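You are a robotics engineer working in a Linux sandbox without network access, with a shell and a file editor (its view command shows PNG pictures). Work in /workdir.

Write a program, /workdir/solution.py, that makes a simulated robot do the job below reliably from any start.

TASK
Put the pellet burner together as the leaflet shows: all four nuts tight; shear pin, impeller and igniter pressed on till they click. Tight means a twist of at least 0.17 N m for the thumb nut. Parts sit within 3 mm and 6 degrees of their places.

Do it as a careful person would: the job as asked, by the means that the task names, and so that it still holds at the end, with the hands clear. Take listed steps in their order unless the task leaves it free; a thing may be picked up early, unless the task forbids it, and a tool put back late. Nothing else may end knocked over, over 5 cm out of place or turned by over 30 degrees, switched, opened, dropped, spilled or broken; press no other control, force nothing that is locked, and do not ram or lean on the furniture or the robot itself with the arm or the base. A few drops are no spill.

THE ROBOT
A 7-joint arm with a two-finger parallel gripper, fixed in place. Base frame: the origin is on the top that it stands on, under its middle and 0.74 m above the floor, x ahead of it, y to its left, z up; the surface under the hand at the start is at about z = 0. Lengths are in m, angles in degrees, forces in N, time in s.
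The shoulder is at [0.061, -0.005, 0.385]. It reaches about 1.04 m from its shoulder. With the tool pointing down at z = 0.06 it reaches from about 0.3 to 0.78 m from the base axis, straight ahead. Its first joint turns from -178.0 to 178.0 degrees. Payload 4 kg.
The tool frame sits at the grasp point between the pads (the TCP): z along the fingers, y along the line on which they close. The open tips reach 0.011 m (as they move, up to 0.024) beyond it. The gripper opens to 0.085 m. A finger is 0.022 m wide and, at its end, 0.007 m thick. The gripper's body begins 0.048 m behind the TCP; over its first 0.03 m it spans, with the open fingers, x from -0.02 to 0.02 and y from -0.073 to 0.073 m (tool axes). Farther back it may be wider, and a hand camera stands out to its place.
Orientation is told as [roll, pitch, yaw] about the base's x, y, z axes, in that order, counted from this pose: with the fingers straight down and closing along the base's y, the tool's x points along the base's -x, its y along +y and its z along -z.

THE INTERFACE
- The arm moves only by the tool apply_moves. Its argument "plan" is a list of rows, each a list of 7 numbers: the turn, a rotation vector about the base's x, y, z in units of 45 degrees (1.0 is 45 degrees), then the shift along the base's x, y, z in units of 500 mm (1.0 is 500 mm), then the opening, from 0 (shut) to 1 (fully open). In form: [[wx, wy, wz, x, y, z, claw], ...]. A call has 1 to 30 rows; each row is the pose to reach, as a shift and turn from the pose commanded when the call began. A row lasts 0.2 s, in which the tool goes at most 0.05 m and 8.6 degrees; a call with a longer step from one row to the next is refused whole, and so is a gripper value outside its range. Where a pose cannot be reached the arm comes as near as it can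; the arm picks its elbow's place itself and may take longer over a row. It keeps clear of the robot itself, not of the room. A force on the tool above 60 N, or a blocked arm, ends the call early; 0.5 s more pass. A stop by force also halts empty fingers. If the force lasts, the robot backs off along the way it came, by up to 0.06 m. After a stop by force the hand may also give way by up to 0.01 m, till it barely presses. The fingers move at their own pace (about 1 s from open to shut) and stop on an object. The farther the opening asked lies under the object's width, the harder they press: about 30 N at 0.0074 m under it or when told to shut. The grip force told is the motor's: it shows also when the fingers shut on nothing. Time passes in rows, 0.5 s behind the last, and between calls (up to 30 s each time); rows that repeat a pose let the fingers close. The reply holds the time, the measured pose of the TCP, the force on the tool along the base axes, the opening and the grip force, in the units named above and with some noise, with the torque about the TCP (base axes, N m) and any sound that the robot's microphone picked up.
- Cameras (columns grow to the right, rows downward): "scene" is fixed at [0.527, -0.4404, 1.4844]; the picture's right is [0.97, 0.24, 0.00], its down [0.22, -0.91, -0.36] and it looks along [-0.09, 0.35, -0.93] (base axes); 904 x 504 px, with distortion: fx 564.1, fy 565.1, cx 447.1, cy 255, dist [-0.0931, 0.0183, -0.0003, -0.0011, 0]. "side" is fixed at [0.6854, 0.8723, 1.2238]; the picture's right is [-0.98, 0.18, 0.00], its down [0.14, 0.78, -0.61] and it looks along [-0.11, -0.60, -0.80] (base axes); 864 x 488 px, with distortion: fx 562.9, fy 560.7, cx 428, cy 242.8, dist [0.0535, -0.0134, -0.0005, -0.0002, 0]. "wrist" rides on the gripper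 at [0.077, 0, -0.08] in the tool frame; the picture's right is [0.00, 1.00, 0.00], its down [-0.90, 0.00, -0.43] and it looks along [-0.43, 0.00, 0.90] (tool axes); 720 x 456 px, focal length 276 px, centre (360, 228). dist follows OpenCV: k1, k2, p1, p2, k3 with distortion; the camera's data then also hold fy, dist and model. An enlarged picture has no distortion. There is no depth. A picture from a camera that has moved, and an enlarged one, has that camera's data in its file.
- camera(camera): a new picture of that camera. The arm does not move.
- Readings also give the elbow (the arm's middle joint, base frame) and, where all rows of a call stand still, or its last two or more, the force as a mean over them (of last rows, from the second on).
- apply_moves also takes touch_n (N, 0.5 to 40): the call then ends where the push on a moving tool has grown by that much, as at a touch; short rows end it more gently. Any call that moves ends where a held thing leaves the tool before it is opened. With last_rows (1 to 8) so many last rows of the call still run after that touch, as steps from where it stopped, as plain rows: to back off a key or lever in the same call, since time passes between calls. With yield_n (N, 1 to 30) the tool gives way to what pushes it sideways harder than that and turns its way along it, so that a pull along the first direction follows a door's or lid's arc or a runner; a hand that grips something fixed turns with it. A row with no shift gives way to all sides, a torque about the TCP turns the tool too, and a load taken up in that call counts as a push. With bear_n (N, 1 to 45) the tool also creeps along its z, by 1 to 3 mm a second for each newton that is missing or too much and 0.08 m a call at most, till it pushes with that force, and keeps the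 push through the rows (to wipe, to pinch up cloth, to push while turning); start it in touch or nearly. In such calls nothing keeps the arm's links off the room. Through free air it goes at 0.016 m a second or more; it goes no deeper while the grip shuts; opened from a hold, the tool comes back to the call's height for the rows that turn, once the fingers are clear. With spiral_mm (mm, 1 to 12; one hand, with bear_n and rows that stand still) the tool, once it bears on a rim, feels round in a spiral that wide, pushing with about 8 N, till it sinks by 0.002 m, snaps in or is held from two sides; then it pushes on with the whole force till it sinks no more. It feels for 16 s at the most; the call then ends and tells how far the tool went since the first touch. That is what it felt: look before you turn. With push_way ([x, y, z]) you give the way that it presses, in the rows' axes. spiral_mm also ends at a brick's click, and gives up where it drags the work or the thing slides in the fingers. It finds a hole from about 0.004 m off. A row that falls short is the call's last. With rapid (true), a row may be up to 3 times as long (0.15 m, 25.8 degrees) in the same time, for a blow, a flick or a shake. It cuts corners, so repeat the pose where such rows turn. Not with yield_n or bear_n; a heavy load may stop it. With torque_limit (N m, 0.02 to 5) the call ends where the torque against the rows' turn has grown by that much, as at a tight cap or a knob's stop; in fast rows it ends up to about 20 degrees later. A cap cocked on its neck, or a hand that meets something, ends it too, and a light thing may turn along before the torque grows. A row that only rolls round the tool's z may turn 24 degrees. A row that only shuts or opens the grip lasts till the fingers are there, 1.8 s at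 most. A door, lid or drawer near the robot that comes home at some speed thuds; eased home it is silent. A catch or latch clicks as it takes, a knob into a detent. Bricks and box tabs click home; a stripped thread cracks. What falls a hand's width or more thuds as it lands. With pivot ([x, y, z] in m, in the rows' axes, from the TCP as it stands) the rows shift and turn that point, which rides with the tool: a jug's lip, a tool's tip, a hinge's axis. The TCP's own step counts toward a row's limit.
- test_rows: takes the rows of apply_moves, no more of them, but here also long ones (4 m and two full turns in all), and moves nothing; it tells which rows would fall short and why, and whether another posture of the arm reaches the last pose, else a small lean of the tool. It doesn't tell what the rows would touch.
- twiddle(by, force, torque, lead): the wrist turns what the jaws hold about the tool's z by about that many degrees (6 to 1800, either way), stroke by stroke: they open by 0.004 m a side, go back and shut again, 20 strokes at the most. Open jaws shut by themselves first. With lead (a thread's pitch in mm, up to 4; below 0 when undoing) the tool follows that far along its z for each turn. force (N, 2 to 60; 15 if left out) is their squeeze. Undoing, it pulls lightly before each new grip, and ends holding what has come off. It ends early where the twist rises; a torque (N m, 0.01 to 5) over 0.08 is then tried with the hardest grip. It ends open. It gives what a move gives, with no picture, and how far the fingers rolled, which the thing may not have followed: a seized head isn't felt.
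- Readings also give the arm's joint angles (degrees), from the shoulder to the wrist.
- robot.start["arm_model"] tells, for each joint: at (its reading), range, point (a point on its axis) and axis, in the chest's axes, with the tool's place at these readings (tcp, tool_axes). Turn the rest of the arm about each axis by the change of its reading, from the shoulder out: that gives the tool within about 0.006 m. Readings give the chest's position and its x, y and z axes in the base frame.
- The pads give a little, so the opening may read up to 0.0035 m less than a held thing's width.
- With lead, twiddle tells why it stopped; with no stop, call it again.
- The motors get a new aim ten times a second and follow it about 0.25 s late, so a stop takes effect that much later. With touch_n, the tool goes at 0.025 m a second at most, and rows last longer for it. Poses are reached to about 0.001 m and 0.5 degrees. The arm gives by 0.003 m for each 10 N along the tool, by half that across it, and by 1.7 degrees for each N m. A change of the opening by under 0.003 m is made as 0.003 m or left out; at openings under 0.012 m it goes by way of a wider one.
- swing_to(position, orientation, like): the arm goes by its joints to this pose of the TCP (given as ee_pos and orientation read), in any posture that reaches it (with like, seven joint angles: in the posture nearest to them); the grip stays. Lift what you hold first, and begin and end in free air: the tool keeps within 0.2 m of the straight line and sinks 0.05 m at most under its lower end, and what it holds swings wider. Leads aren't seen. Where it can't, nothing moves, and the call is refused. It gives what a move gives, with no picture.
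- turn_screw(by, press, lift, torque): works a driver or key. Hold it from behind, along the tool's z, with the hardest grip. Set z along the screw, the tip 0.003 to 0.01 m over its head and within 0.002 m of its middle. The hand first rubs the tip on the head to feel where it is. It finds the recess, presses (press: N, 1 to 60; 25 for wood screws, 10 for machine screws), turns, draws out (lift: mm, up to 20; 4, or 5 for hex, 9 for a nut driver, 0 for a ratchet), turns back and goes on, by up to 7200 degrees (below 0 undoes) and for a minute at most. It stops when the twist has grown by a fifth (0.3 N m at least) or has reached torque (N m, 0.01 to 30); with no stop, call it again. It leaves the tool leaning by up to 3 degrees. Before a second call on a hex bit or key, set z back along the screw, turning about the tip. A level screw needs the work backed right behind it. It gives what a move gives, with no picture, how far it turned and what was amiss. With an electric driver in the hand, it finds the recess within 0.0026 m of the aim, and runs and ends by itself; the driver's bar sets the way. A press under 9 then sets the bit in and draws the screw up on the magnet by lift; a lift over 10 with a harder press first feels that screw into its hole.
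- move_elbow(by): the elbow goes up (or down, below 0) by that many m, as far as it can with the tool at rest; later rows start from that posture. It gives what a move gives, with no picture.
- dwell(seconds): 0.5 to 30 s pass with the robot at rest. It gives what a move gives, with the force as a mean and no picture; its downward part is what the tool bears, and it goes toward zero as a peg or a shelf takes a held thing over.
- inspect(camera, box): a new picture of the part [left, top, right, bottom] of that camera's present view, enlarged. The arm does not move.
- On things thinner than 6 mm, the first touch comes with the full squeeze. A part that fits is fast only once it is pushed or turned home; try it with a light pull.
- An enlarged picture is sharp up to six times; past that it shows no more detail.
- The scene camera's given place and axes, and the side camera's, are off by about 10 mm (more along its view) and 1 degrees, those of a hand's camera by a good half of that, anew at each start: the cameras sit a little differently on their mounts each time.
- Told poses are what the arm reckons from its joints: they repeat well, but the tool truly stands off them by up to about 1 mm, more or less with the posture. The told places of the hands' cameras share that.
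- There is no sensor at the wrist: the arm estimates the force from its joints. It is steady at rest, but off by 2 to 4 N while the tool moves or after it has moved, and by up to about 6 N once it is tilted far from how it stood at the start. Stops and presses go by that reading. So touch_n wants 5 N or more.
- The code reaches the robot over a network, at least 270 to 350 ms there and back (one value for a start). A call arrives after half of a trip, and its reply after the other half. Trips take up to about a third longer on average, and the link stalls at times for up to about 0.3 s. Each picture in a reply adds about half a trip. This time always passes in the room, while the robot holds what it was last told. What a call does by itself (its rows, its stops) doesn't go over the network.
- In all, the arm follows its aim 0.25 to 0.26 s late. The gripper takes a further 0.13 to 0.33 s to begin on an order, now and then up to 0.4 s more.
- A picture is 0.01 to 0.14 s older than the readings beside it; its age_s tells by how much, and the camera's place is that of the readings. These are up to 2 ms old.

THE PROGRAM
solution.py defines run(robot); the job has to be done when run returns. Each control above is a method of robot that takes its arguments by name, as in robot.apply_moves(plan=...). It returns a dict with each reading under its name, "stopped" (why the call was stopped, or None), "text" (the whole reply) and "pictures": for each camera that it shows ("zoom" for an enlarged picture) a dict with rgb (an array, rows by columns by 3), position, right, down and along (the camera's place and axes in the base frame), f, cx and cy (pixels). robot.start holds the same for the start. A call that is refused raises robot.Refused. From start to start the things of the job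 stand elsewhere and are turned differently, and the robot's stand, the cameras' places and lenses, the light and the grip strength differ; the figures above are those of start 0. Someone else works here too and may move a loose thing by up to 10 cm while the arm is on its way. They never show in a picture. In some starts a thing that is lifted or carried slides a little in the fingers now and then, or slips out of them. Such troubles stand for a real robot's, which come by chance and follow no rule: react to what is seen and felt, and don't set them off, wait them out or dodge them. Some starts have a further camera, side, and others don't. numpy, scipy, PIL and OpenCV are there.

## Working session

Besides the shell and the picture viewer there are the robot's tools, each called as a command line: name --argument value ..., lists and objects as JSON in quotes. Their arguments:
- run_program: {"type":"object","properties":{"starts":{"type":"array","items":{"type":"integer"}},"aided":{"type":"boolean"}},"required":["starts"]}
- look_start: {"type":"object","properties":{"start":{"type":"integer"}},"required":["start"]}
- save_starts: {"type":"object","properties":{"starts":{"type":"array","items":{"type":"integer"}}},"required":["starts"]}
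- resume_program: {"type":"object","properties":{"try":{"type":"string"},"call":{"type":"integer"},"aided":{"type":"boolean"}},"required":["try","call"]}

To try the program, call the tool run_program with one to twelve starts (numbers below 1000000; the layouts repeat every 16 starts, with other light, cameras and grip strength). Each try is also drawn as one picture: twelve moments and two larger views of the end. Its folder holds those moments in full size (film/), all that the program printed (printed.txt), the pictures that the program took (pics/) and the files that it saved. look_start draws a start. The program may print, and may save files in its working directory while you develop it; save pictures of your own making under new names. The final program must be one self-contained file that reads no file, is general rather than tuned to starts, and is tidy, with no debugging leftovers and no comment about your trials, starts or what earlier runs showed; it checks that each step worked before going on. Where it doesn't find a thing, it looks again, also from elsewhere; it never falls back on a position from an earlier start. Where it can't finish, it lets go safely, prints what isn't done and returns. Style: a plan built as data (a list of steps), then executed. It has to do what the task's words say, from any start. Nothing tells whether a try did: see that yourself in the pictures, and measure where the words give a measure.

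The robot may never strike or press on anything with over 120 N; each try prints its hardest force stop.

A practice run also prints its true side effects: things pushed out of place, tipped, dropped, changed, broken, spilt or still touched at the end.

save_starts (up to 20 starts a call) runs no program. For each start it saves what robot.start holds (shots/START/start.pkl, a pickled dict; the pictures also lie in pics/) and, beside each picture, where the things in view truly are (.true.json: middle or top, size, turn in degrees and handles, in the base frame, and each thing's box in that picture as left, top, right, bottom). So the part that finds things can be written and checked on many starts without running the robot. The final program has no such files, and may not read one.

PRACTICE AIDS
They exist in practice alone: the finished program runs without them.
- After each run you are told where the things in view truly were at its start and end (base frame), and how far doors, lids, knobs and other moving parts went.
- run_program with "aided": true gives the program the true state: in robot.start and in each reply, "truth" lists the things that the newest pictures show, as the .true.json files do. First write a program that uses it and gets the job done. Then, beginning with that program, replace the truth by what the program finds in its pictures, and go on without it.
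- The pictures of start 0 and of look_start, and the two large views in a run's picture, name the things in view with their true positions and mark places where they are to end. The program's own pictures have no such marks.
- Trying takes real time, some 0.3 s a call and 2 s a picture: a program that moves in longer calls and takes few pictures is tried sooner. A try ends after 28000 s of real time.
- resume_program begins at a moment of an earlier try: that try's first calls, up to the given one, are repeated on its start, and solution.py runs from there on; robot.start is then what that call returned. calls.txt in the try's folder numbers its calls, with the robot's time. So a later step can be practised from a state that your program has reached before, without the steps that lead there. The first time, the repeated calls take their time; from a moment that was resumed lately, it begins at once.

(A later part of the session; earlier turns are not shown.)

```bash
cd /workdir; ls; ls dev src; wc -l src/*.py; cat src/a_head.py src/b_shapes.py
```

```text
__pycache__
dev
pics
runs
shots
solution.py
src
start0
dev:
base.py
build.sh
cal.pkl
cal.py
ch1.pkl
ch1.py
ch2.pkl
ch2.py
ch3.pkl
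ch3.py
det.pkl
det.py
det2.py
ed.sh
geo.py
joint.py
kin.py
lg.sh
lib.py
mont.py
obst.py
ortho.py
parts.pkl
parts1.py
parts2.py
parts3.py
parts4.py
parts5.py
plan.py
refit_test.py
rest_test.py
shapefit.py
sub.py
t.py
z_log.py
z_mix.py
z_nonuts.py
z_nutexp.py
z_short.py
z_small.py
z_survey.py
z_torque.py
z_which.py

src:
a_head.py
b_shapes.py
c_parts.py
c_z.py
d_vision.py
d_w_search.py
e_arm.py
f_bench.py
g_hand.py
h_scout.py
i_fitter.py
j_plan.py
    85 src/a_head.py
   122 src/b_shapes.py
   177 src/c_parts.py
    98 src/c_z.py
   268 src/d_vision.py
    74 src/d_w_search.py
   202 src/e_arm.py
   309 src/f_bench.py
   118 src/g_hand.py
   257 src/h_scout.py
   398 src/i_fitter.py
    92 src/j_plan.py
  2200 total
"""Assembles the pellet burner as its leaflet shows.

Every part is found by fitting an edge model to wrist-camera pictures, picked up, measured again in the
fingers, lined up with its seat and set down by touch.  Lengths are in m (models in mm), angles in degrees.
"""
import contextlib
import functools
import itertools
from dataclasses import dataclass

import cv2
import numpy as np
from scipy.optimize import least_squares
from scipy.spatial import ConvexHull
from scipy.spatial.transform import Rotation

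MM = 0.001
UP = np.array([0.0, 0.0, 1.0])


# ---------------------------------------------------------------- poses

def unit(v):
    v = np.asarray(v, float)
    return v / np.maximum(np.linalg.norm(v, axis=-1, keepdims=True), 1e-12)


def turn(vector):
    """Rotation matrix of a rotation vector in degrees."""
    return cv2.Rodrigues(np.radians(np.asarray(vector, float)))[0]


def turn_of(matrix):
    """Rotation vector in degrees of a rotation matrix (or of a pose)."""
    return Rotation.from_matrix(matrix[:3, :3]).as_rotvec(degrees=True)


def pose(place=(0, 0, 0), rotation=None, yaw=0.0):
    T = np.eye(4)
    T[:3, :3] = turn([0, 0, yaw]) if rotation is None else rotation
    T[:3, 3] = place
    return T


def inverse(T):
    return pose(-T[:3, :3].T @ T[:3, 3], T[:3, :3].T)


def apply(T, points):
    return np.asarray(points, float) @ T[:3, :3].T + T[:3, 3]


def shifted(T, by):
    return pose(T[:3, 3] + by, T[:3, :3])


def turned(T, vector, about):
    return pose(about, turn(vector)) @ shifted(T, -about)


def yaw_of(T):
    return np.degrees(np.arctan2(T[1, 0], T[0, 0]))


def tilt_of(T):
    return np.degrees(np.arccos(np.clip(T[2, 2], -1, 1)))


def wrap(angle, period=360.0):
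    return (angle + period / 2) % period - period / 2


def heading(angle):
    return np.array([np.cos(np.radians(angle)), np.sin(np.radians(angle)), 0.0])


def apart(A, B):
    """Distance between the origins of two poses."""
    return float(np.linalg.norm(A[:3, 3] - B[:3, 3]))


def angle_between(A, B):
    return float(np.linalg.norm(turn_of(B @ inverse(A))))


# ---------------------------------------------------------------- edge models

@dataclass
class Piece:
    """A convex solid (or, without planes, a line drawn on one).  An edge row holds both ends, the normals of
    both faces, and whether it shows only as an outline."""
    edges: np.ndarray
    planes: np.ndarray = None
    corners: np.ndarray = None
    colour: str = None

    def moved(self, T):
        R, t, e = T[:3, :3], T[:3, 3], self.edges
        edges = np.hstack([apply(T, e[:, 0:3]), apply(T, e[:, 3:6]), e[:, 6:9] @ R.T, e[:, 9:12] @ R.T, e[:, 12:]])
        if self.planes is None:
            return Piece(edges)
        normals = self.planes[:, :3] @ R.T
        return Piece(edges, np.c_[normals, self.planes[:, 3] + normals @ t], apply(T, self.corners), self.colour)


def circle(r, x=0.0, y=0.0, n=24):
    a = np.arange(n) * 2 * np.pi / n
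    return np.c_[x + r * np.cos(a), y + r * np.sin(a)]


def rect(x0, x1, y0, y1):
    return np.array([[x0, y0], [x1, y0], [x1, y1], [x0, y1]], float)


def square(half, x=0.0):
    return rect(x - half, x + half, -half, half)


def loft(foot, z0, top, z1, colour=None, show='fst'):
    """The solid between two outlines; show names the edges to use: foot, sides, top, or the top as an outline only."""
    n = len(foot)
    low, high = np.c_[foot, np.full(n, z0)] * MM, np.c_[top, np.full(n, z1)] * MM
    side = unit(np.cross(np.roll(low, -1, 0) - low, high - low))
    up, flag = np.tile(UP, (n, 1)), np.zeros((n, 1))
    rows = {'f': np.hstack([low, np.roll(low, -1, 0), side, -up, flag]),
            't': np.hstack([high, np.roll(high, -1, 0), side, up, flag]),
            'o': np.hstack([high, np.roll(high, -1, 0), side, up, flag + 1]),
            's': np.hstack([low, high, side, np.roll(side, 1, 0), flag + (n > 4)])}
    planes = np.vstack([np.c_[side, (side * low).sum(1)], [0, 0, 1, z1 * MM], [0, 0, -1, -z0 * MM]])
    return Piece(np.vstack([rows[k] for k in show] or [np.zeros((0, 13))]), planes, np.vstack([low, high]), colour)


def box(x0, x1, y0, y1, z0, z1, colour=None, show='fst'):
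    return loft(rect(x0, x1, y0, y1), z0, rect(x0, x1, y0, y1), z1, colour, show)


def cylinder(r, z0, z1, x=0.0, y=0.0, colour=None, show='fst', n=24, top=None):
    return loft(circle(r, x, y, n), z0, circle(top or r, x, y, n), z1, colour, show)


def rounded(profile, colour=None, show='so'):
    """Cones stacked through (r, z) points, whose joints show as an outline only; show holds for the lowest."""
    cones = [cylinder(r, z0, z1, colour=colour, show='so' if k else show, top=top)
             for k, ((r, z0), (top, z1)) in enumerate(zip(profile, profile[1:]))]
    for cone, above in zip(cones, cones[1:]):
        cone.edges[-24:, 9:12] = above.edges[-24:, 6:9]
    return cones


def fillet(r, z, size):
    """The profile of a rounded upper edge."""
    return [(r - size + size * np.cos(angle), z - size + size * np.sin(angle)) for angle in np.linspace(0, np.pi / 2, 4)]


def line(outline, z, facing=1.0):
    """A closed outline on a level face, such as the rim of a hole."""
    p = np.c_[outline, np.full(len(outline), z)] * MM
    up = np.tile(UP * facing, (len(p), 1))
    return Piece(np.hstack([p, np.roll(p, -1, 0), up, up, np.zeros((len(p), 1))]))


def dotted(starts, ends, gap):
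    """Points at most gap apart along line segments."""
    counts = np.ceil(np.linalg.norm(ends - starts, axis=1) / gap).astype(int) + 1
    return np.vstack([np.linspace(a, b, n) for a, b, n in zip(starts, ends, counts)])


class Model:
    def __init__(self, pieces):
        self.pieces = pieces
        self.edges = np.vstack([p.edges for p in pieces])
        self.solids = [p for p in pieces if p.planes is not None]
        self.corners = np.vstack([p.corners for p in self.solids])
        self.low, self.high = self.corners.min(0), self.corners.max(0)
        self.middle = (self.low + self.high) / 2
        self.radius = np.linalg.norm(self.corners - self.middle, axis=1).max()
        self.planes = np.vstack([p.planes for p in self.solids])
        self.first = np.cumsum([0] + [len(p.planes) for p in self.solids[:-1]])

    def wire(self):
        """Points along all edges."""
        lines = [self.edges[:, :6]]
        for low, high in (np.split(solid.corners, 2) for solid in self.solids):
            lines += [np.hstack(pair) for pair in ((low, high), (low, np.roll(low, 1, 0)), (high, np.roll(high, 1, 0)))]
        lines = np.vstack(lines)
        return np.unique(dotted(lines[:, :3], lines[:, 3:], max(3 * MM, self.radius / 70)).round(4), axis=0)

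    def entry(self, eye, points, grow=0.0):
        """For each ray from eye and each solid: the share of the way to its point at which it enters, or inf."""
        normals = self.planes[:, :3]
        rate = (points - eye) @ normals.T
        rate[np.abs(rate) < 1e-12] = 1e-12
        share = (self.planes[:, 3] + grow - normals @ eye) / rate
        enter = np.maximum.reduceat(np.where(rate < 0, share, -np.inf), self.first, axis=1)
        leave = np.minimum.reduceat(np.where(rate > 0, share, np.inf), self.first, axis=1)
        return np.where((enter < leave) & (leave > 0), enter, np.inf)

    def hides(self, eye, points, grow=-0.25 * MM):
        return self.entry(eye, points, grow).min(1) < 1

    def distance(self, points):
        """Roughly how far points lie outside the model; below 0 inside."""
        over = points @ self.planes[:, :3].T - self.planes[:, 3]
        return np.maximum.reduceat(over, self.first, axis=1).min(1)
```

```bash
cd /workdir; cat src/c_parts.py src/c_z*.py
```

```text
# ---------------------------------------------------------------- the burner's parts (mm, origin under the middle)

DECK = 60.0      # height of the chassis' top, which is the origin of the chassis
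AXIS = -17.5     # the auger's line on the chassis
FAN_AT, POT_AT, IGNITER_AT = (-20.0, 60.8), (112.3, AXIS), (158.7, 27.7)
FAN_STUDS = [(FAN_AT[0] + d, FAN_AT[1] + d) for d in (-24.6, 24.6)]
POT_STUDS = [(POT_AT[0], AXIS + d) for d in (62.4, -62.4)]
LYING = pose(rotation=turn([0, 90, 0]))


def stud(r, height, x, y, foot=0.0):
    neck = height - 0.6 * r
    return [cylinder(r, foot, neck, x, y, show='s', n=12), cylinder(r, neck, height, x, y, show='t', n=12, top=0.65 * r)]


def corner_holes(z, facing=1):
    return [line(circle(3.5, x, y, 12), z, facing) for x in (-24.6, 24.6) for y in (-24.6, 24.6)]


def chassis_model():
    pieces = [box(-180.3, 180.3, -97.9, 97.9, -DECK, 0, show='t'), line(circle(20.3, *FAN_AT, 20), 0),
              line(circle(32.7, *POT_AT, 20), 0), line(circle(5.8, *IGNITER_AT, 20), 0),
              box(-52.1, 76.2, AXIS - 16.6, AXIS + 16.6, 0, 4.7, show='t'),
              box(-72.2, -55.3, AXIS - 17.1, AXIS + 17.1, 0, 7, show='t')]
    for side, fan, pot in zip((-1, 1), FAN_STUDS, POT_STUDS):
        def span(a, b):
            return sorted((AXIS + side * a, AXIS + side * b))
        pieces += stud(4, 16.1, -145.6, AXIS + side * 36.1) + stud(2.5, 46, *fan) + stud(2.5, 17.2, *pot)
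        pieces += [box(-52.1, 76.2, *span(16.6, 20.6), 0, 17.4, show='s'),
                   loft(rect(-52.1, 76.2, *span(16.6, 20.6)), 17.4, rect(-52.1, 76.2, *span(16.6, 18.7)), 21.2,
                        show='t'),
                   box(-54.9, -51.4, *span(21, 26.5), 0, 8, show=''), box(75.4, 78.9, *span(21, 26.5), 0, 8, show='')]
        pieces += [box(x - 12, x + 12, *sorted((side * 97.9, side * 121)), -DECK, 7 - DECK, show='') for x in (-130, 130)]
    return Model(pieces)


def fan_model():
    return Model([box(-30, 30, -30, 30, 0, 25, 'dark'), line(circle(26.9, n=32), 25), line(circle(26.9, n=32), 0, -1),
                  cylinder(9.8, 24, 25.2, colour='blue', show='t')] + corner_holes(25) + corner_holes(0, -1))


def guard_model():
    rings = [line(circle(r), 6.8) for r in (21.4, 18.8, 14.4, 11.7)]
    return Model([box(-30, 30, -30, 30, 0, 6.8, 'blue', 'fs'), line(square(30), 8)] + rings + corner_holes(8))


def pot_model():
    return Model([cylinder(27.9, 0, 5, show='f', n=32, top=31.1), cylinder(31.1, 5, 59.3, 0, 0, 'dark', 'st', 32),
                  line(circle(28, n=32), 59.3), box(-12, 12, -74.2, 74.2, 45, 48, 'dark', 'ft')]
                 + [line(circle(3.6, 0, y, 12), 48) for y in (-62.3, 62.3)])


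def nut_model():
    return Model([cylinder(6.6, 0, 11.8, colour='yellow', show='fs'), cylinder(12.6, 11.8, 23, colour='yellow', n=12),
                  line(circle(2.8, n=12), 23)])


def bearing_model():
    return Model([box(-5.9, 5.9, -15, 15, 0, 12, 'white'), box(-5.9, 5.9, -15, -6.9, 12, 27.6, 'white', 'st'),
                  box(-5.9, 5.9, 6.9, 15, 12, 27.6, 'white', 'st')])


def motor_model():
    coupling = [box(21.4, 56, -10, 10, 5.8, 12.5, 'grey', 'fs'), line(circle(3.3, 43.1, 0, 12), 12.5)]
    for side in (-1, 1):
        wall, lip = (rect(21.4, 56, *sorted((side * inner, side * 10))) for inner in (6.7, 8.1))
        coupling += [loft(wall, 12.5, wall, 21.9, show='s'), loft(wall, 21.9, lip, 24.7, show='st')]
    return Model([box(-21.8, 21.8, -46.1, 46.1, 0, 3.9, 'grey', 't'), box(-21.4, 21.4, -24.3, 24.3, 3.9, 38.4, 'grey', 'so'),
                  box(-19.75, 19.75, -8, 21.8, 38.4, 58.3, 'grey', 'st'), box(-13.5, 13.5, -23.4, -8, 40, 55.7, 'orange', 'o'),
                  cylinder(8, 58.3, 62.5, 0, 6, 'yellow'), *stud(2.5, 74.6, 0, 6, 62.5), *coupling,
                  line(circle(5, 0, -36.2, 12), 3.9), line(circle(5, 0, 36.2, 12), 3.9)])


def auger_model():
    """Its origin is the middle of the pin hole; it lies along x."""
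    pieces = [box(-11.8, 15.9, -6, 6, -5.9, 5.9, 'grey'), cylinder(5.9, 15.9, 174.4, 0, 0, 'grey', 'st').moved(LYING),
              line(circle(3.3, n=12), 5.9), line(circle(3.3, n=12), -5.9, -1)]
    turns = np.linspace(0, 5, 101)
    out = np.c_[0 * turns, np.cos(2 * np.pi * turns), np.sin(2 * np.pi * turns)]
    for start in (51.9, 54.0):
        rim = (13.9 * out + np.outer(start + 24 * turns, [1, 0, 0])) * MM
        pieces.append(Piece(np.hstack([rim[:-1], rim[1:], out[:-1], out[1:], np.zeros((100, 1))])))
    return Model(pieces)


def impeller_model():
    blade = box(7, 26.3, -7.15, 7.15, -0.9, 0.9, 'white').moved(pose([0, 0, 4.3 * MM], turn([30, 0, 0])))
    return Model(rounded([(8.1, 0), *fillet(8.1, 22, 2.3)], 'white') + [blade.moved(pose(yaw=60 * k)) for k in range(6)])


def pin_model():
    shaft = rounded([(1.5, 0), (2.4, 1.4), (2.4, 18)], show='fso')
    return Model(shaft + rounded([(9, 18), *fillet(9, 31.1, 2.2)], 'red', 'fso'))


def igniter_model():
    rod = rounded([(3, 0), (4.6, 1.8), (4.6, 48.2)], show='fso')
    return Model(rod + rounded([(8.55, 48.2), (8.55, 72.4), (5.1, 76.4)], 'white', 'fso') + [line(circle(5.1), 76.4)])


def cover_model():
    return Model([box(-62.1, 62.1, -24.4, 24.4, 36.4, 39.3, 'red', 't'), box(-62.1, 62.1, -24.4, -21.5, 0, 39.2, 'red', 'fs'),
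                  box(-62.1, 62.1, 21.5, 24.4, 0, 39.2, 'red', 'fs'), box(-50.1, -18.3, -15.9, 15.9, 39.3, 46.8, show='st'),
                  line(square(13.2, -34.2), 46.8)])


def spreader_model():
    return Model([cylinder(26.2, 0, 8.5, show='fs'), cylinder(31.2, 8.5, 11.6), cylinder(27.4, 31.8, 42.1, colour='steel', n=32),
                  cylinder(27, 42.1, 46, colour='steel', show='', top=8), cylinder(20, 11.6, 31.8, show='')])


def funnel_model():
    return Model([loft(square(10.8), 0, square(12.2), 9, show='f'), loft(square(14.2), 9, square(26), 32, show=''),
                  box(-26.1, 26.1, -26.1, 26.1, 32, 46.1, 'grey', 'ft'), line(square(24), 46.1)])


def block_model():
    return Model([box(-39.9, 39.9, -20.1, 20.1, 0, 56, 'wood')])


def rest_model():
    """The low wooden rest of the auger."""
    return Model([box(-85.5, 85.5, -22.5, 22.5, 0, 6, 'wood', 't'), box(-78.5, -56.5, -22.5, 22.5, 6, 14, 'wood', 't')])


def mug_model():
    return Model([cylinder(38.5, 0, 94, colour='yellow'), line(circle(35), 94)])


def leaflet_model():
    sheet = box(-210, 210, 0, 299, -2, 0, show='t').moved(pose([0, 0, 6 * MM], turn([60, 0, 0])))
    return Model([sheet, box(-210, 210, 0, 190, 0, 6, show=''), box(-210, 210, 140, 190, 6, 235, show='')])


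def base_model():
    """The robot's own foot, plate, column and mast."""
    return Model([cylinder(122, 0, 69), box(-127, 122, -131, 217, 69, 103), cylinder(55, 103, 430, 60, 0, n=12),
                  cylinder(52, 103, 120, -55, 168, n=12), cylinder(38, 120, 900, -55, 168, n=12)])


def room_model():
    """The table that the chassis is screwed to, and the wall behind it."""
    return Model([box(-650, 650, -425, 450, -300, 0), box(-1200, 1200, 450, 900, 0, 1500)])


def at_mm(x, y, z):
    return pose(np.array([x, y, z]) * MM)


IN_STAND = {'igniter': at_mm(-20, 0, 8), 'pin': at_mm(20, 0, 38)}
CHASSIS, LEAFLET, BASE, ROOM = chassis_model(), leaflet_model(), base_model(), room_model()
MAST, MUG_HANDLE = Model([cylinder(58, 120, 1100, -55, 168, n=12)]), Model([cylinder(72, 15, 85, n=12)])


def hand_boxes(opening):
    """Boxes (x0, x1, y0, y1, z0, z1; mm in the tool frame) round the hand and wrist at this opening (m)."""
    half, tip = opening / MM / 2, tip_reach(opening) / MM
    knuckle = 57 + 0.39 * half
    finger = [(-11, 11, half, half + 7.5, tip - 20, tip), (-11, 11, half, half + 13, tip - 38, tip - 20),
              (-14, 14, half + 3, half + 24, tip - 48, tip - 38), (-20, 20, half + 2, half + 31, tip - 62, tip - 48),
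              (-20, 20, 0, knuckle, -95, min(tip - 62, -48))]
    mirrored = [(x0, x1, -y1, -y0, z0, z1) for x0, x1, y0, y1, z0, z1 in finger]
    body = [(-40, 40, -42, 42, -142, -68), (-47, 47, -47, 47, -355, -142), (30, 108, -24, 24, -122, -68),
            (-64, -30, -28, 28, -135, -68), (30, 88, -52, 52, -180, -135)]
    return np.array(finger + mirrored + body)


def tip_reach(opening):
    """How far the finger tips stand beyond the tool point at this opening."""
    return (np.sqrt(57.15 ** 2 - (opening / MM / 2 - 4.9) ** 2) - 32.4) * MM


@functools.cache
def finger_model(opening):
    return Model([box(*b, show='') for b in hand_boxes(opening)[[0, 1, 2, 3, 5, 6, 7, 8]]])


# ---------------------------------------------------------------- kinds of things and how to hold them

ANY_WAY, SQUARE, ALONG_X, ALONG_Y = tuple(range(0, 360, 10)), (0, 90, 180, 270), (0, 180), (90, 270)


@dataclass
class Grip:
    """Pads that close to width along one of the headings, on centre, their tips depth below it (mm, part's frame)."""
    width: float
    centre: tuple
    depth: float
    headings: tuple
    cost: float = 0.0
    slides: tuple = (0,)           # other places for the pads along the faces
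    roll: int = 18                 # how far the hand may come leaning over one finger
    lean: int = 180                # how far it may lean about the line between the pads
    span: float = 0.0              # how much of the part's length the pads have to cover
    frames: tuple = (np.eye(4),)   # the places on the part at which all this holds


def auger_grips():
    """By its square end, or across two flights wherever they are uppermost."""
    along_flight = tuple(pose([angle / 15 * MM, 0, 0], turn([angle, 0, 0])) for angle in range(-270, 90, 5))
    faces = (np.eye(4), pose(rotation=turn([90, 0, 0])))
    return (Grip(12, (19, 0, 0), 4, ALONG_Y, slides=(0, -3, 3, -6, 6), roll=6, span=20, frames=faces),
            Grip(26, (95, 0, 10.4), 3.6, (22, 202), 1, roll=6, lean=0, frames=along_flight))


@dataclass(eq=False)
class Kind:
    name: str
    model: Model
    colour: str
    period: int            # the turn after which it looks and fits the same; 0 if it is round
    usual: float           # how well a clear picture of it matches
    balance: tuple = ()    # its centre of mass, in mm
    grips: tuple = ()
    count: int = 1
    rolls: bool = False    # whether it may lie rolled about its length, and fits upside down too

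    def alike(self):
        """The turns with which it sits in its place as well."""
        yaws = ANY_WAY if self.period <= 60 else range(0, 360, self.period)
        return [pose(yaw=yaw) for yaw in yaws] + [pose(rotation=turn([180, 0, 0]))] * self.rolls

    def rests(self):
        """The poses in which it can lie on a level surface, from upright to upside down."""
        if not self.grips:
            return [np.eye(4)]
        if self.rolls:
            return [pose(-self.model.wire[:, 2].min() * UP, turn([roll, 0, 0])) for roll in (0, 30, -30, 60, -60, 90)]
        points, rests = self.model.wire, {}
        for normal in np.unique(ConvexHull(points).equations[:, :3].round(3), axis=0):
            tilt, side = np.degrees([np.arccos(np.clip(-normal[2], -1, 1)), np.arctan2(normal[1], normal[0])])
            T = pose(rotation=turn([0, tilt, 0])) @ pose(yaw=-side * (1 < tilt < 179))
            lying, (x, y, _) = apply(T, points) / MM, apply(T, self.balance)
            foot = cv2.convexHull(np.float32(lying[lying[:, 2] < lying[:, 2].min() + 0.4, :2]))
            if cv2.pointPolygonTest(foot, (x, y), True) > -1 and cv2.arcLength(foot, True) > 20:
                T = T if self.period else pose(rotation=turn([0, tilt, 0]))
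                key = round(tilt / 12), round(wrap(side + 1, self.period or 1) / 25) * (6 < tilt < 174)
                rests.setdefault(key, []).append((cv2.contourArea(foot), shifted(T, -lying[:, 2].min() * MM * UP)))
        return [max(rests[key], key=lambda rest: rest[0])[1] for key in sorted(rests)]


KINDS = {kind.name: kind for kind in (
    Kind('fan', fan_model(), 'dark', 90, 0.72, (0, 0, 12), (Grip(60, (0, 0, 16), 8, SQUARE, slides=(0, -17, 17)),)),
    Kind('pot', pot_model(), 'dark', 180, 0.8, (0, 0, 28), (Grip(62.2, (0, 0, 54.5), 6.5, ANY_WAY, roll=12),)),
    Kind('guard', guard_model(), 'blue', 90, 0.75, (0, 0, 4), (Grip(60, (0, 0, 5), 3, SQUARE, slides=(0, -21, 21), roll=0),)),
    Kind('nut', nut_model(), 'yellow', 0, 0.8, (0, 0, 15),
         (Grip(24.7, (0, 0, 17.4), 8, ANY_WAY), Grip(13.2, (0, 0, 5), 5, ANY_WAY, 1, roll=0)), count=4),
    Kind('bearing', bearing_model(), 'white', 180, 0.7, (0, 0, 12),
         (Grip(11.8, (0, 0, 17), 7.5, ALONG_X, 0.3), Grip(30, (0, 0, 19), 8.5, ALONG_Y))),
    Kind('motor', motor_model(), 'grey', 360, 0.76, (2, 0, 25),
         (Grip(49.4, (0, 0, 29), 10, ALONG_Y), Grip(42.8, (0, 0, 32), 6.5, ALONG_X, 0.5))),
    Kind('auger', auger_model(), 'steel', 360, 0.62, (88, 0, 0), auger_grips(), rolls=True),
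    Kind('impeller', impeller_model(), 'white', 60, 0.74, (0, 0, 8),
         (Grip(16.2, (0, 0, 16), 5.8, ANY_WAY, roll=6), Grip(52.6, (0, 0, 4.3), 5, tuple(range(0, 360, 60)), 4, roll=0))),
    Kind('pin', pin_model(), 'red', 0, 0.82, (0, 0, 23.5),
         (Grip(18, (0, 0, 25.5), 4.5, ANY_WAY, roll=6), Grip(4.8, (0, 0, 8), 7, ANY_WAY, 1, roll=0))),
    Kind('igniter', igniter_model(), 'white', 0, 0.8, (0, 0, 47), (Grip(17.2, (0, 0, 62), 9, ANY_WAY, roll=6),)),
    Kind('cover', cover_model(), 'red', 360, 0.88, (0, 0, 27),
         (Grip(48.8, (0, 0, 30), 10, ALONG_Y, slides=(0, -15, 15, -30, 30, -45, 45)),
          Grip(31.8, (-34.2, 0, 44), 3.7, ALONG_X, 1.5, roll=6))),
    Kind('spreader', spreader_model(), 'steel', 0, 0.72, (0, 0, 22),
         (Grip(54.8, (0, 0, 37), 8, ANY_WAY, roll=12), Grip(62.4, (0, 0, 10), 6, ANY_WAY, 3, roll=0))),
    Kind('funnel', funnel_model(), 'grey', 90, 0.8, (0, 0, 28),
         (Grip(52.2, (0, 0, 39), 8, SQUARE, slides=(0, -12, 12)), Grip(23.5, (0, 0, 4), 4, SQUARE, 2, roll=0))),
    Kind('stand', block_model(), 'wood', 360, 0.8),
    Kind('rest', rest_model(), 'wood', 360, 0.6),
    Kind('mug', mug_model(), 'yellow', 0, 0.7))}


def filled_stand(names):
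    """The wooden stand as it looks with these parts in it."""
    parts = [piece.moved(IN_STAND[name]) for name in names for piece in KINDS[name].model.pieces]
    return Model(KINDS['stand'].model.pieces + parts)
```

```bash
cd /workdir; cat src/d_vision.py src/d_w_search.py
```

```text
# ---------------------------------------------------------------- pictures and fitting

WRIST_CAMERA = pose([0.077, 0, -0.07935], np.array([[0, -0.90275, -0.43016], [1, 0, 0], [0, -0.43016, 0.90275]]))
WRIST_F, WRIST_SIZE = 276.1, np.array([720.0, 456.0])


class Camera:
    """The wrist camera, whose true place is its told place moved by mount."""

    def __init__(self, told, mount, opening, f=WRIST_F, centre=WRIST_SIZE / 2, size=WRIST_SIZE):
        self.told, self.tool = told, told @ inverse(WRIST_CAMERA)
        self.f, self.centre, self.size = f, centre, size
        self.fingers = (finger_model(round(opening, 3)), self.tool)
        self.set_mount(mount)

    def set_mount(self, mount):
        self.camera = self.told @ mount
        self.eye = self.camera[:3, 3]

    def local(self, points):
        return (points - self.eye) @ self.camera[:3, :3]

    def project(self, points):
        q = self.local(points)
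        return q[..., :2] / np.maximum(q[..., 2:], 1e-3) * self.f + self.centre

    def pixel(self, point):
        """The size of a pixel at this point."""
        return max(self.local(point)[2], 0.02) / self.f

    def inside(self, uv, margin=2):
        return np.all((uv > margin) & (uv < self.size - margin), axis=-1)

    def on_level(self, uv, z):
        rays = np.c_[(uv - self.centre) / self.f, np.ones(len(uv))] @ self.camera[:3, :3].T
        return self.eye + rays * ((z - self.eye[2]) / np.minimum(rays[:, 2:], -1e-3))

    def sees(self, points, others=()):
        """Which points lie in the picture and behind neither the fingers nor the other (model, pose) pairs."""
        seen = self.inside(self.project(points))
        for (model, T), grow in [(self.fingers, 1 * MM)] + [(other, -0.25 * MM) for other in others]:
            back = inverse(T)
            eye, local = apply(back, self.eye), apply(back, points)
            ways = unit(local - eye)
            near = seen & (np.linalg.norm(np.cross(ways, model.middle - eye), axis=1) < model.radius + 2 * MM)
            if near.any():
                seen[near] = ~model.hides(eye, local[near], grow)
        return seen


class View(Camera):
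    """A wrist picture."""

    def __init__(self, picture, mount, opening):
        axes = np.stack([picture['right'], picture['down'], picture['along']], 1)
        self.rgb = np.asarray(picture['rgb'])
        super().__init__(pose(picture['position'], Rotation.from_matrix(axes).as_matrix()), mount, opening, picture['f'],
                         np.array([picture['cx'], picture['cy']]), np.array(self.rgb.shape[1::-1]))
        self.fields = {}

    def log(self):
        return cv2.GaussianBlur(np.log(self.rgb.astype(np.float32) + 20), (0, 0), 0.7)

    def slope(self, axis):
        return cv2.Sobel(self.log, cv2.CV_32F, 1 - axis, axis, scale=0.125)

    def grain(self):
        return float(np.median(np.linalg.norm(self.slope(0)[::3, ::3], axis=2))) + 0.002

    def directions(self):
        """At each pixel: the edge's direction as a doubled-angle vector, and how clear the edge is."""
        gx, gy = self.slope(0), self.slope(1)
        xx, yy, xy = (gx * gx).sum(2), (gy * gy).sum(2), (gx * gy).sum(2)
        return np.dstack([xx - yy, 2 * xy, xx + yy]) / (xx + yy + (3 * self.grain) ** 2)[..., None]

    def covered(self, things, margin=2):
        """A mask of the pixels that the (model, pose) pairs cover."""
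        mask = np.zeros(self.rgb.shape[:2], np.uint8)
        for model, T in things:
            for solid in model.solids:
                corners = apply(T, solid.corners)
                if self.local(corners)[:, 2].max() > 0.02:
                    uv = np.clip(self.project(corners), -20000, 20000)
                    cv2.fillConvexPoly(mask, cv2.convexHull(np.int32(uv)), 1)
        return cv2.dilate(mask, np.ones((2 * margin + 1,) * 2, np.uint8)) > 0

    def field(self, blur):
        """The edges' directions, blurred over that many pixels and without those of the fingers."""
        blur = round(1.2 ** round(np.log(max(blur, 0.6)) / np.log(1.2)), 2)
        if blur not in self.fields:
            blurred = cv2.GaussianBlur(self.directions, (0, 0), blur)
            self.fields[blur] = blurred[..., :2] / (0.6 * blurred[..., 2:] + 0.4) * ~self.covered([self.fingers])[..., None]
        return self.fields[blur]


def sample(image, u, v):
    return cv2.remap(image, np.float32(u - 0.5), np.float32(v - 0.5), cv2.INTER_LINEAR)


def outline(model, T, view, gap, others=None):
    """Points (in the model's frame) every gap along the edges that the view shows, and the edges' normals in the
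    picture.  With others None, only the model itself may hide them."""
    eye, e = apply(inverse(T), view.eye), model.edges
    first, second = (((eye - e[:, :3]) * e[:, k:k + 3]).sum(1) > 0 for k in (6, 9))
    e = e[np.where(e[:, 12] > 0, first != second, first | second)]
    along = e[:, 3:6] - e[:, :3]
    length = np.linalg.norm(np.cross(along, unit(eye - e[:, :3])), axis=1) + 1e-9
    ends = np.cumsum(length)
    marks = np.arange(gap / 2, ends[-1], gap)
    index = np.searchsorted(ends, marks)
    points = e[index, 3:6] - along[index] * ((ends[index] - marks) / length[index])[:, None]
    keep = ~model.hides(eye, points)
    if others is not None:
        keep &= view.sees(apply(T, points), others)
    points, along = points[keep], unit(along[index][keep])
    way = unit(view.project(apply(T, points + 1e-4 * along)) - view.project(apply(T, points)))
    return points, np.c_[-way[:, 1], way[:, 0]]


def doubled(normals):
    return np.c_[normals[:, 0] ** 2 - normals[:, 1] ** 2, 2 * normals[:, 0] * normals[:, 1]]


def scan(model, T, shifts, view, blur, gap, others=None):
    """How well the model's edges match the picture at pose T moved by each of the shifts (1 is perfect)."""
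    points, normals = outline(model, T, view, gap, others)
    if len(points) < 5:
        return np.zeros(len(shifts))
    q = np.float32(view.local(apply(T, points)))
    directions = view.field(blur / view.pixel(apply(T, model.middle)))
    wanted, scores = np.float32(doubled(normals) - doubled(normals).mean(0)).ravel(), []
    for part in np.array_split(np.float32(shifts @ view.camera[:3, :3]), len(shifts) // 2000 + 1):
        scale = view.f / np.maximum(q[:, 2] + part[:, 2:], 1e-3)
        u, v = ((q[:, k] + part[:, k:k + 1]) * scale + view.centre[k] for k in (0, 1))
        scores.append(sample(directions, u, v).reshape(len(part), -1) @ wanted / len(points))
    return np.concatenate(scores)


def grid(*spans, step):
    """All points within plus or minus the spans."""
    axes = [np.arange(-int(span / step), int(span / step) + 1) * step for span in spans]
    return np.stack(np.meshgrid(*axes, indexing='ij'), -1).reshape(-1, len(spans))


def find_edges(view, uv, normals, reach):
    """Offset along each normal to the likeliest edge within reach pixels, and how clear that edge is."""
    steps = np.arange(-np.ceil(reach) - 1, np.ceil(reach) + 1.1, 0.5)
    across = np.c_[normals[:, 1], -normals[:, 0]]
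    spots = uv[:, None] + normals[:, None] * steps[:, None]
    profile = sum(sample(view.log, *np.moveaxis(spots + k * across[:, None], 2, 0)) for k in (-1.5, 0, 1.5)) / 3
    slope = np.linalg.norm(profile[:, 2:] - profile[:, :-2], axis=2)
    before, here, after, steps = slope[:, :-2], slope[:, 1:-1], slope[:, 2:], steps[2:-2]
    merit = np.where((here >= before) & (here > after), np.sqrt(here) * np.exp(-1.4 * (steps / reach) ** 2), 0)
    best = (np.arange(len(uv)), merit.argmax(1))
    bend = np.minimum(before[best] - 2 * here[best] + after[best], -1e-9)
    clear = np.clip((here[best] - 1.5 * view.grain) / (8 * view.grain), 0, 1) * (merit[best] > 0)
    return steps[best[1]] + np.clip(0.25 * (before[best] - after[best]) / bend, -0.5, 0.5), clear


def edge_misses(model, T, view, reach, others):
    """Edge points, the normals of their planes of sight, how far beside them the picture's edges lie, weights."""
    pixel = view.pixel(apply(T, model.middle))
    gap = max(3 * pixel, model.radius / 60)
    points, normals = outline(model, T, view, gap, others)
    if len(points) == 0:
        return np.zeros((0, 3)), np.zeros((0, 3)), np.zeros(0), np.zeros(0)
    points = apply(T, points)
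    uv, depth = view.project(points), view.local(points)[:, 2]
    offset, clear = find_edges(view, uv, normals, max(reach / pixel, 1.8))
    lateral = np.c_[normals, -((uv - view.centre) / view.f * normals).sum(1)] @ view.camera[:3, :3].T
    noise = 0.15 * MM + 0.2 * depth / view.f
    return points, lateral, offset * depth / view.f, clear * gap / (5 * MM) / noise ** 2


def robust_solve(J, miss, weight, scale, stiffness, strain):
    """Least squares that disregards misses well beyond scale, with a spring on each unknown."""
    step = np.zeros(J.shape[1])
    for soft in (4, 2, 1, 1, 1):
        w = weight / (1 + ((miss - J @ step) / (soft * scale)) ** 2) ** 2
        step = np.linalg.solve(J.T @ (J * w[:, None]) + np.diag(stiffness), J.T @ (w * miss) - stiffness * strain)
    return step


def spread(x, y, z, roll, pitch, yaw):
    """How far a fit may stray from its first guess: mm along and degrees about three axes."""
    return np.r_[np.array([x, y, z]) * MM, np.radians([roll, pitch, yaw])]


def refine(model, T, views, stray, reaches, others=(), axes=np.eye(3), guess=None, pivot=None):
    """Moves pose T until the model's edges lie on those of the views; stray tells how far from guess, in axes."""
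    guess = T if guess is None else guess
    pivot = model.middle if pivot is None else pivot
    for reach in reaches:
        found = [edge_misses(model, T, view, reach * MM, others) for view in views]
        points, lateral, miss, weight = (np.concatenate(column) for column in zip(*found))
        centre = apply(T, pivot)
        J = np.hstack([lateral @ axes, np.cross(points - centre, lateral) @ axes])
        strain = np.r_[(centre - apply(guess, pivot)) @ axes, np.radians(turn_of(T @ inverse(guess))) @ axes]
        scale = max(0.4 * reach * MM, 0.7 * min(view.pixel(centre) for view in views))
        step = robust_solve(J, miss, weight, scale, 1 / stray ** 2, strain)
        T = shifted(turned(T, np.degrees(axes @ step[3:]), centre), axes @ step[:3])
    return T


def match(model, T, views, others=()):
    """The share of the model's visible edges that the views bear out, and the share of them that is visible."""
    hits, seen, whole = 0.0, 0, 0
    for view in views:
        pixel = view.pixel(apply(T, model.middle))
        gap = max(2 * pixel, model.radius / 60)
        points, normals = outline(model, T, view, gap)
        shown = view.sees(apply(T, points), others)
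        whole += len(points)
        if shown.any():
            uv, normals = view.project(apply(T, points[shown])), normals[shown]
            slack = max(0.35 * MM / pixel, 0.9)
            offset, clear = find_edges(view, uv, normals, 2.5 * slack)
            uv = uv + normals * offset[:, None]
            facing = (unit(sample(view.field(0.8), uv[:, :1], uv[:, 1:])[:, 0]) * doubled(normals)).sum(1)
            hits += (np.minimum(2 * clear, 1) * (facing > 0.75) * np.exp(-0.5 * (offset / slack) ** 2)).sum()
            seen += shown.sum()
    return hits / max(seen, 1), seen / max(whole, 1)


def fit_chassis(view, guess, reach):
    """The chassis' pose in one view whose camera may be off, within about reach of the guess."""
    shifts = grid(reach, reach, reach, step=reach / 7)
    best = shifts[scan(CHASSIS, guess, shifts, view, reach / 10, 8 * MM, ()).argmax()]
    return refine(CHASSIS, shifted(guess, best), [view], spread(10, 10, 10, 1.5, 1.5, 2), (6, 5, 4, 3, 2, 1.5, 1, 1))


def find_chassis(view):
    """The likeliest pose of the chassis in a view from high above, and how well it matches."""
    below = view.on_level(view.centre[None], DECK * MM)[0]
    shifts = grid(0.6, 0.6, 0, step=0.01)
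    shifts = shifts[view.inside(view.project(below + shifts), 20)]
    trials = []
    for yaw in range(0, 360, 3):
        scores = scan(CHASSIS, pose(below, yaw=yaw), shifts, view, 5 * MM, 22 * MM)
        trials.append((scores.max(), pose(below + shifts[scores.argmax()], yaw=yaw)))
    trials.sort(key=lambda trial: -trial[0])
    places = [T @ pose(yaw=half) for _, T in trials[:12] for half in (0, 180)]
    fits = [refine(CHASSIS, T, [view], spread(20, 20, 15, 0.7, 0.7, 5), (14, 10, 7, 5, 3, 3)) for T in places]
    return max(((T, np.prod(np.power(match(CHASSIS, T, [view]), [1, 0.3]))) for T in fits), key=lambda fit: fit[1])


def calibrate(views, fits):
    """The level chassis' pose and the camera's offset from its told place that explain the chassis' fits best."""
    marks = grid(0.16, 0.08, 0, step=0.04)
    shown = [view.inside(view.project(apply(T, marks))) for view, T in zip(views, fits)]
    seen = [view.local(apply(T, marks[keep])) for view, T, keep in zip(views, fits, shown)]

    def unpack(x):
        return pose([x[0], x[1], DECK * MM], yaw=x[2]), pose(x[3:6], turn(x[6:9]))

    def misses(x):
        chassis, mount = unpack(x)
        rows = [x[3:6] / 0.02, x[6:9] / 2]
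        for view, keep, q in zip(views, shown, seen):
            p = apply(inverse(view.told @ mount) @ chassis, marks[keep])
            rows.append(((p[:, :2] / p[:, 2:] - q[:, :2] / q[:, 2:]) / 0.004).ravel())
        return np.concatenate(rows)

    return unpack(least_squares(misses, np.r_[fits[0][:2, 3], yaw_of(fits[0]), np.zeros(6)], x_scale='jac',
                                loss='soft_l1', f_scale=0.5).x)
# ---------------------------------------------------------------- finding things on the table

HUES = {'table': (0, 0), 'grey': (-0.145, 0.13), 'yellow': (0, -0.46), 'red': (0.8, 0.06), 'blue': (-0.57, 0.53),
        'wood': (0.12, -0.16)}


def colour_masks(view, table):
    """A mask for each colour name; table holds points that show the bare table for the most part."""
    smooth = cv2.GaussianBlur(np.log(view.rgb.astype(np.float32) + 12), (0, 0), 1.5)
    uv = view.project(table)
    smooth -= np.median(sample(smooth, uv[:, :1], uv[:, 1:])[:, 0], 0)
    light, hue = smooth[..., 1], smooth[..., ::2] - smooth[..., 1:2]
    nearest = np.argmin([np.linalg.norm(hue - np.float32(value), axis=2) for value in HUES.values()], 0)
    masks = {name: nearest == k for k, name in enumerate(HUES)}
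    masks['grey'] |= masks['table'] & (np.abs(light) > 0.9)
    masks['dark'], masks['white'] = masks['grey'] & (light < -0.3), masks['grey'] & (light > 0.1)
    masks['steel'] = masks['grey'] & (light > -0.8)
    masks['orange'] = masks['red'] | masks['yellow'] | masks['wood']
    return masks


def mask_at(mask, uv):
    column, row = np.clip(uv, 0, np.array(mask.shape[::-1]) - 1).astype(int).T
    return mask[row, column]


def colour_match(model, T, view, masks, others):
    """The share of the model's coloured faces that has the right colour in the view."""
    eye = apply(inverse(T), view.eye)
    points = model.low + (model.high - model.low) * np.random.default_rng(0).random((400, 3))
    entry = model.entry(eye, points)
    shown = np.isfinite(entry.min(1)) & view.sees(apply(T, points), others)
    colours = np.array([solid.colour or '' for solid in model.solids])[entry.argmin(1)][shown]
    uv = view.project(apply(T, points[shown]))
    right = sum(mask_at(masks[colour], uv[colours == colour]).sum() for colour in set(colours) - {''})
    return right / max((colours != '').sum(), 1)


def search(kind, model, rest, view, masks, spots, others):
    """Likely poses, with their scores, of a part that lies like rest with its middle over one of the spots."""
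    middle = apply(rest, model.middle)
    grown = cv2.morphologyEx(np.uint8(masks[kind.colour]), cv2.MORPH_OPEN, np.ones((3, 3), np.uint8))
    grown = cv2.dilate(grown, np.ones((7 + 6 * (tilt_of(rest) > 1),) * 2, np.uint8)) > 0
    spots = spots[mask_at(grown, view.project(spots + middle[2] * UP))]
    cells = np.unique(np.floor(spots / [0.08, 0.08, 0.05]), axis=0, return_inverse=True)[1]
    yaws = np.arange(0, max(kind.period, 1) if abs(rest[2, 2]) > 0.99 else 360, min(15, 0.42 / model.radius))
    trials = []
    for cell in set(cells):
        here = spots[cells == cell]
        centre, best = here.mean(0), []
        for yaw in yaws:
            T = pose(centre, yaw=yaw) @ shifted(rest, -middle * [1, 1, 0])
            scores = scan(model, T, here - centre, view, 1.6 * MM, model.radius / 10)
            best.append((scores.max(), shifted(T, here[scores.argmax()] - centre)))
        trials += sorted(best, key=lambda trial: -trial[0])[:3]
    found = []
    for _, T in sorted(trials, key=lambda trial: -trial[0])[:6 + 3 * kind.count]:
        T = refine(model, T, [view], spread(5, 5, 1, 0.5, 0.5, 8), (4, 3, 2, 2), others)
        hit, seen = match(model, T, [view], others)
        found.append((hit / kind.usual * min(1, seen / 0.75) * colour_match(model, T, view, masks, others) ** 0.5, T))
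    return found


def find_leaflet(chassis, views):
    """It stands behind the fan's side of the chassis and faces it."""
    shifts = grid(0.25, 0.07, 0, step=0.005) @ chassis[:3, :3].T
    sheet, trials = apply(chassis @ at_mm(0, 240, -DECK), LEAFLET.wire), []
    views = sorted(views, key=lambda view: -view.sees(sheet, [(BASE, np.eye(4))]).sum())[:2]
    for yaw in range(-12, 13, 2):
        T = chassis @ at_mm(0, 240, -DECK) @ pose(yaw=yaw)
        scores = sum(scan(LEAFLET, T, shifts, view, 3 * MM, 8 * MM) for view in views)
        trials.append((scores.max(), shifted(T, shifts[scores.argmax()])))
    T = max(trials, key=lambda trial: trial[0])[1]
    return refine(LEAFLET, T, views, spread(10, 10, 0.1, 0.01, 0.01, 3), (8, 6, 4, 3))
```

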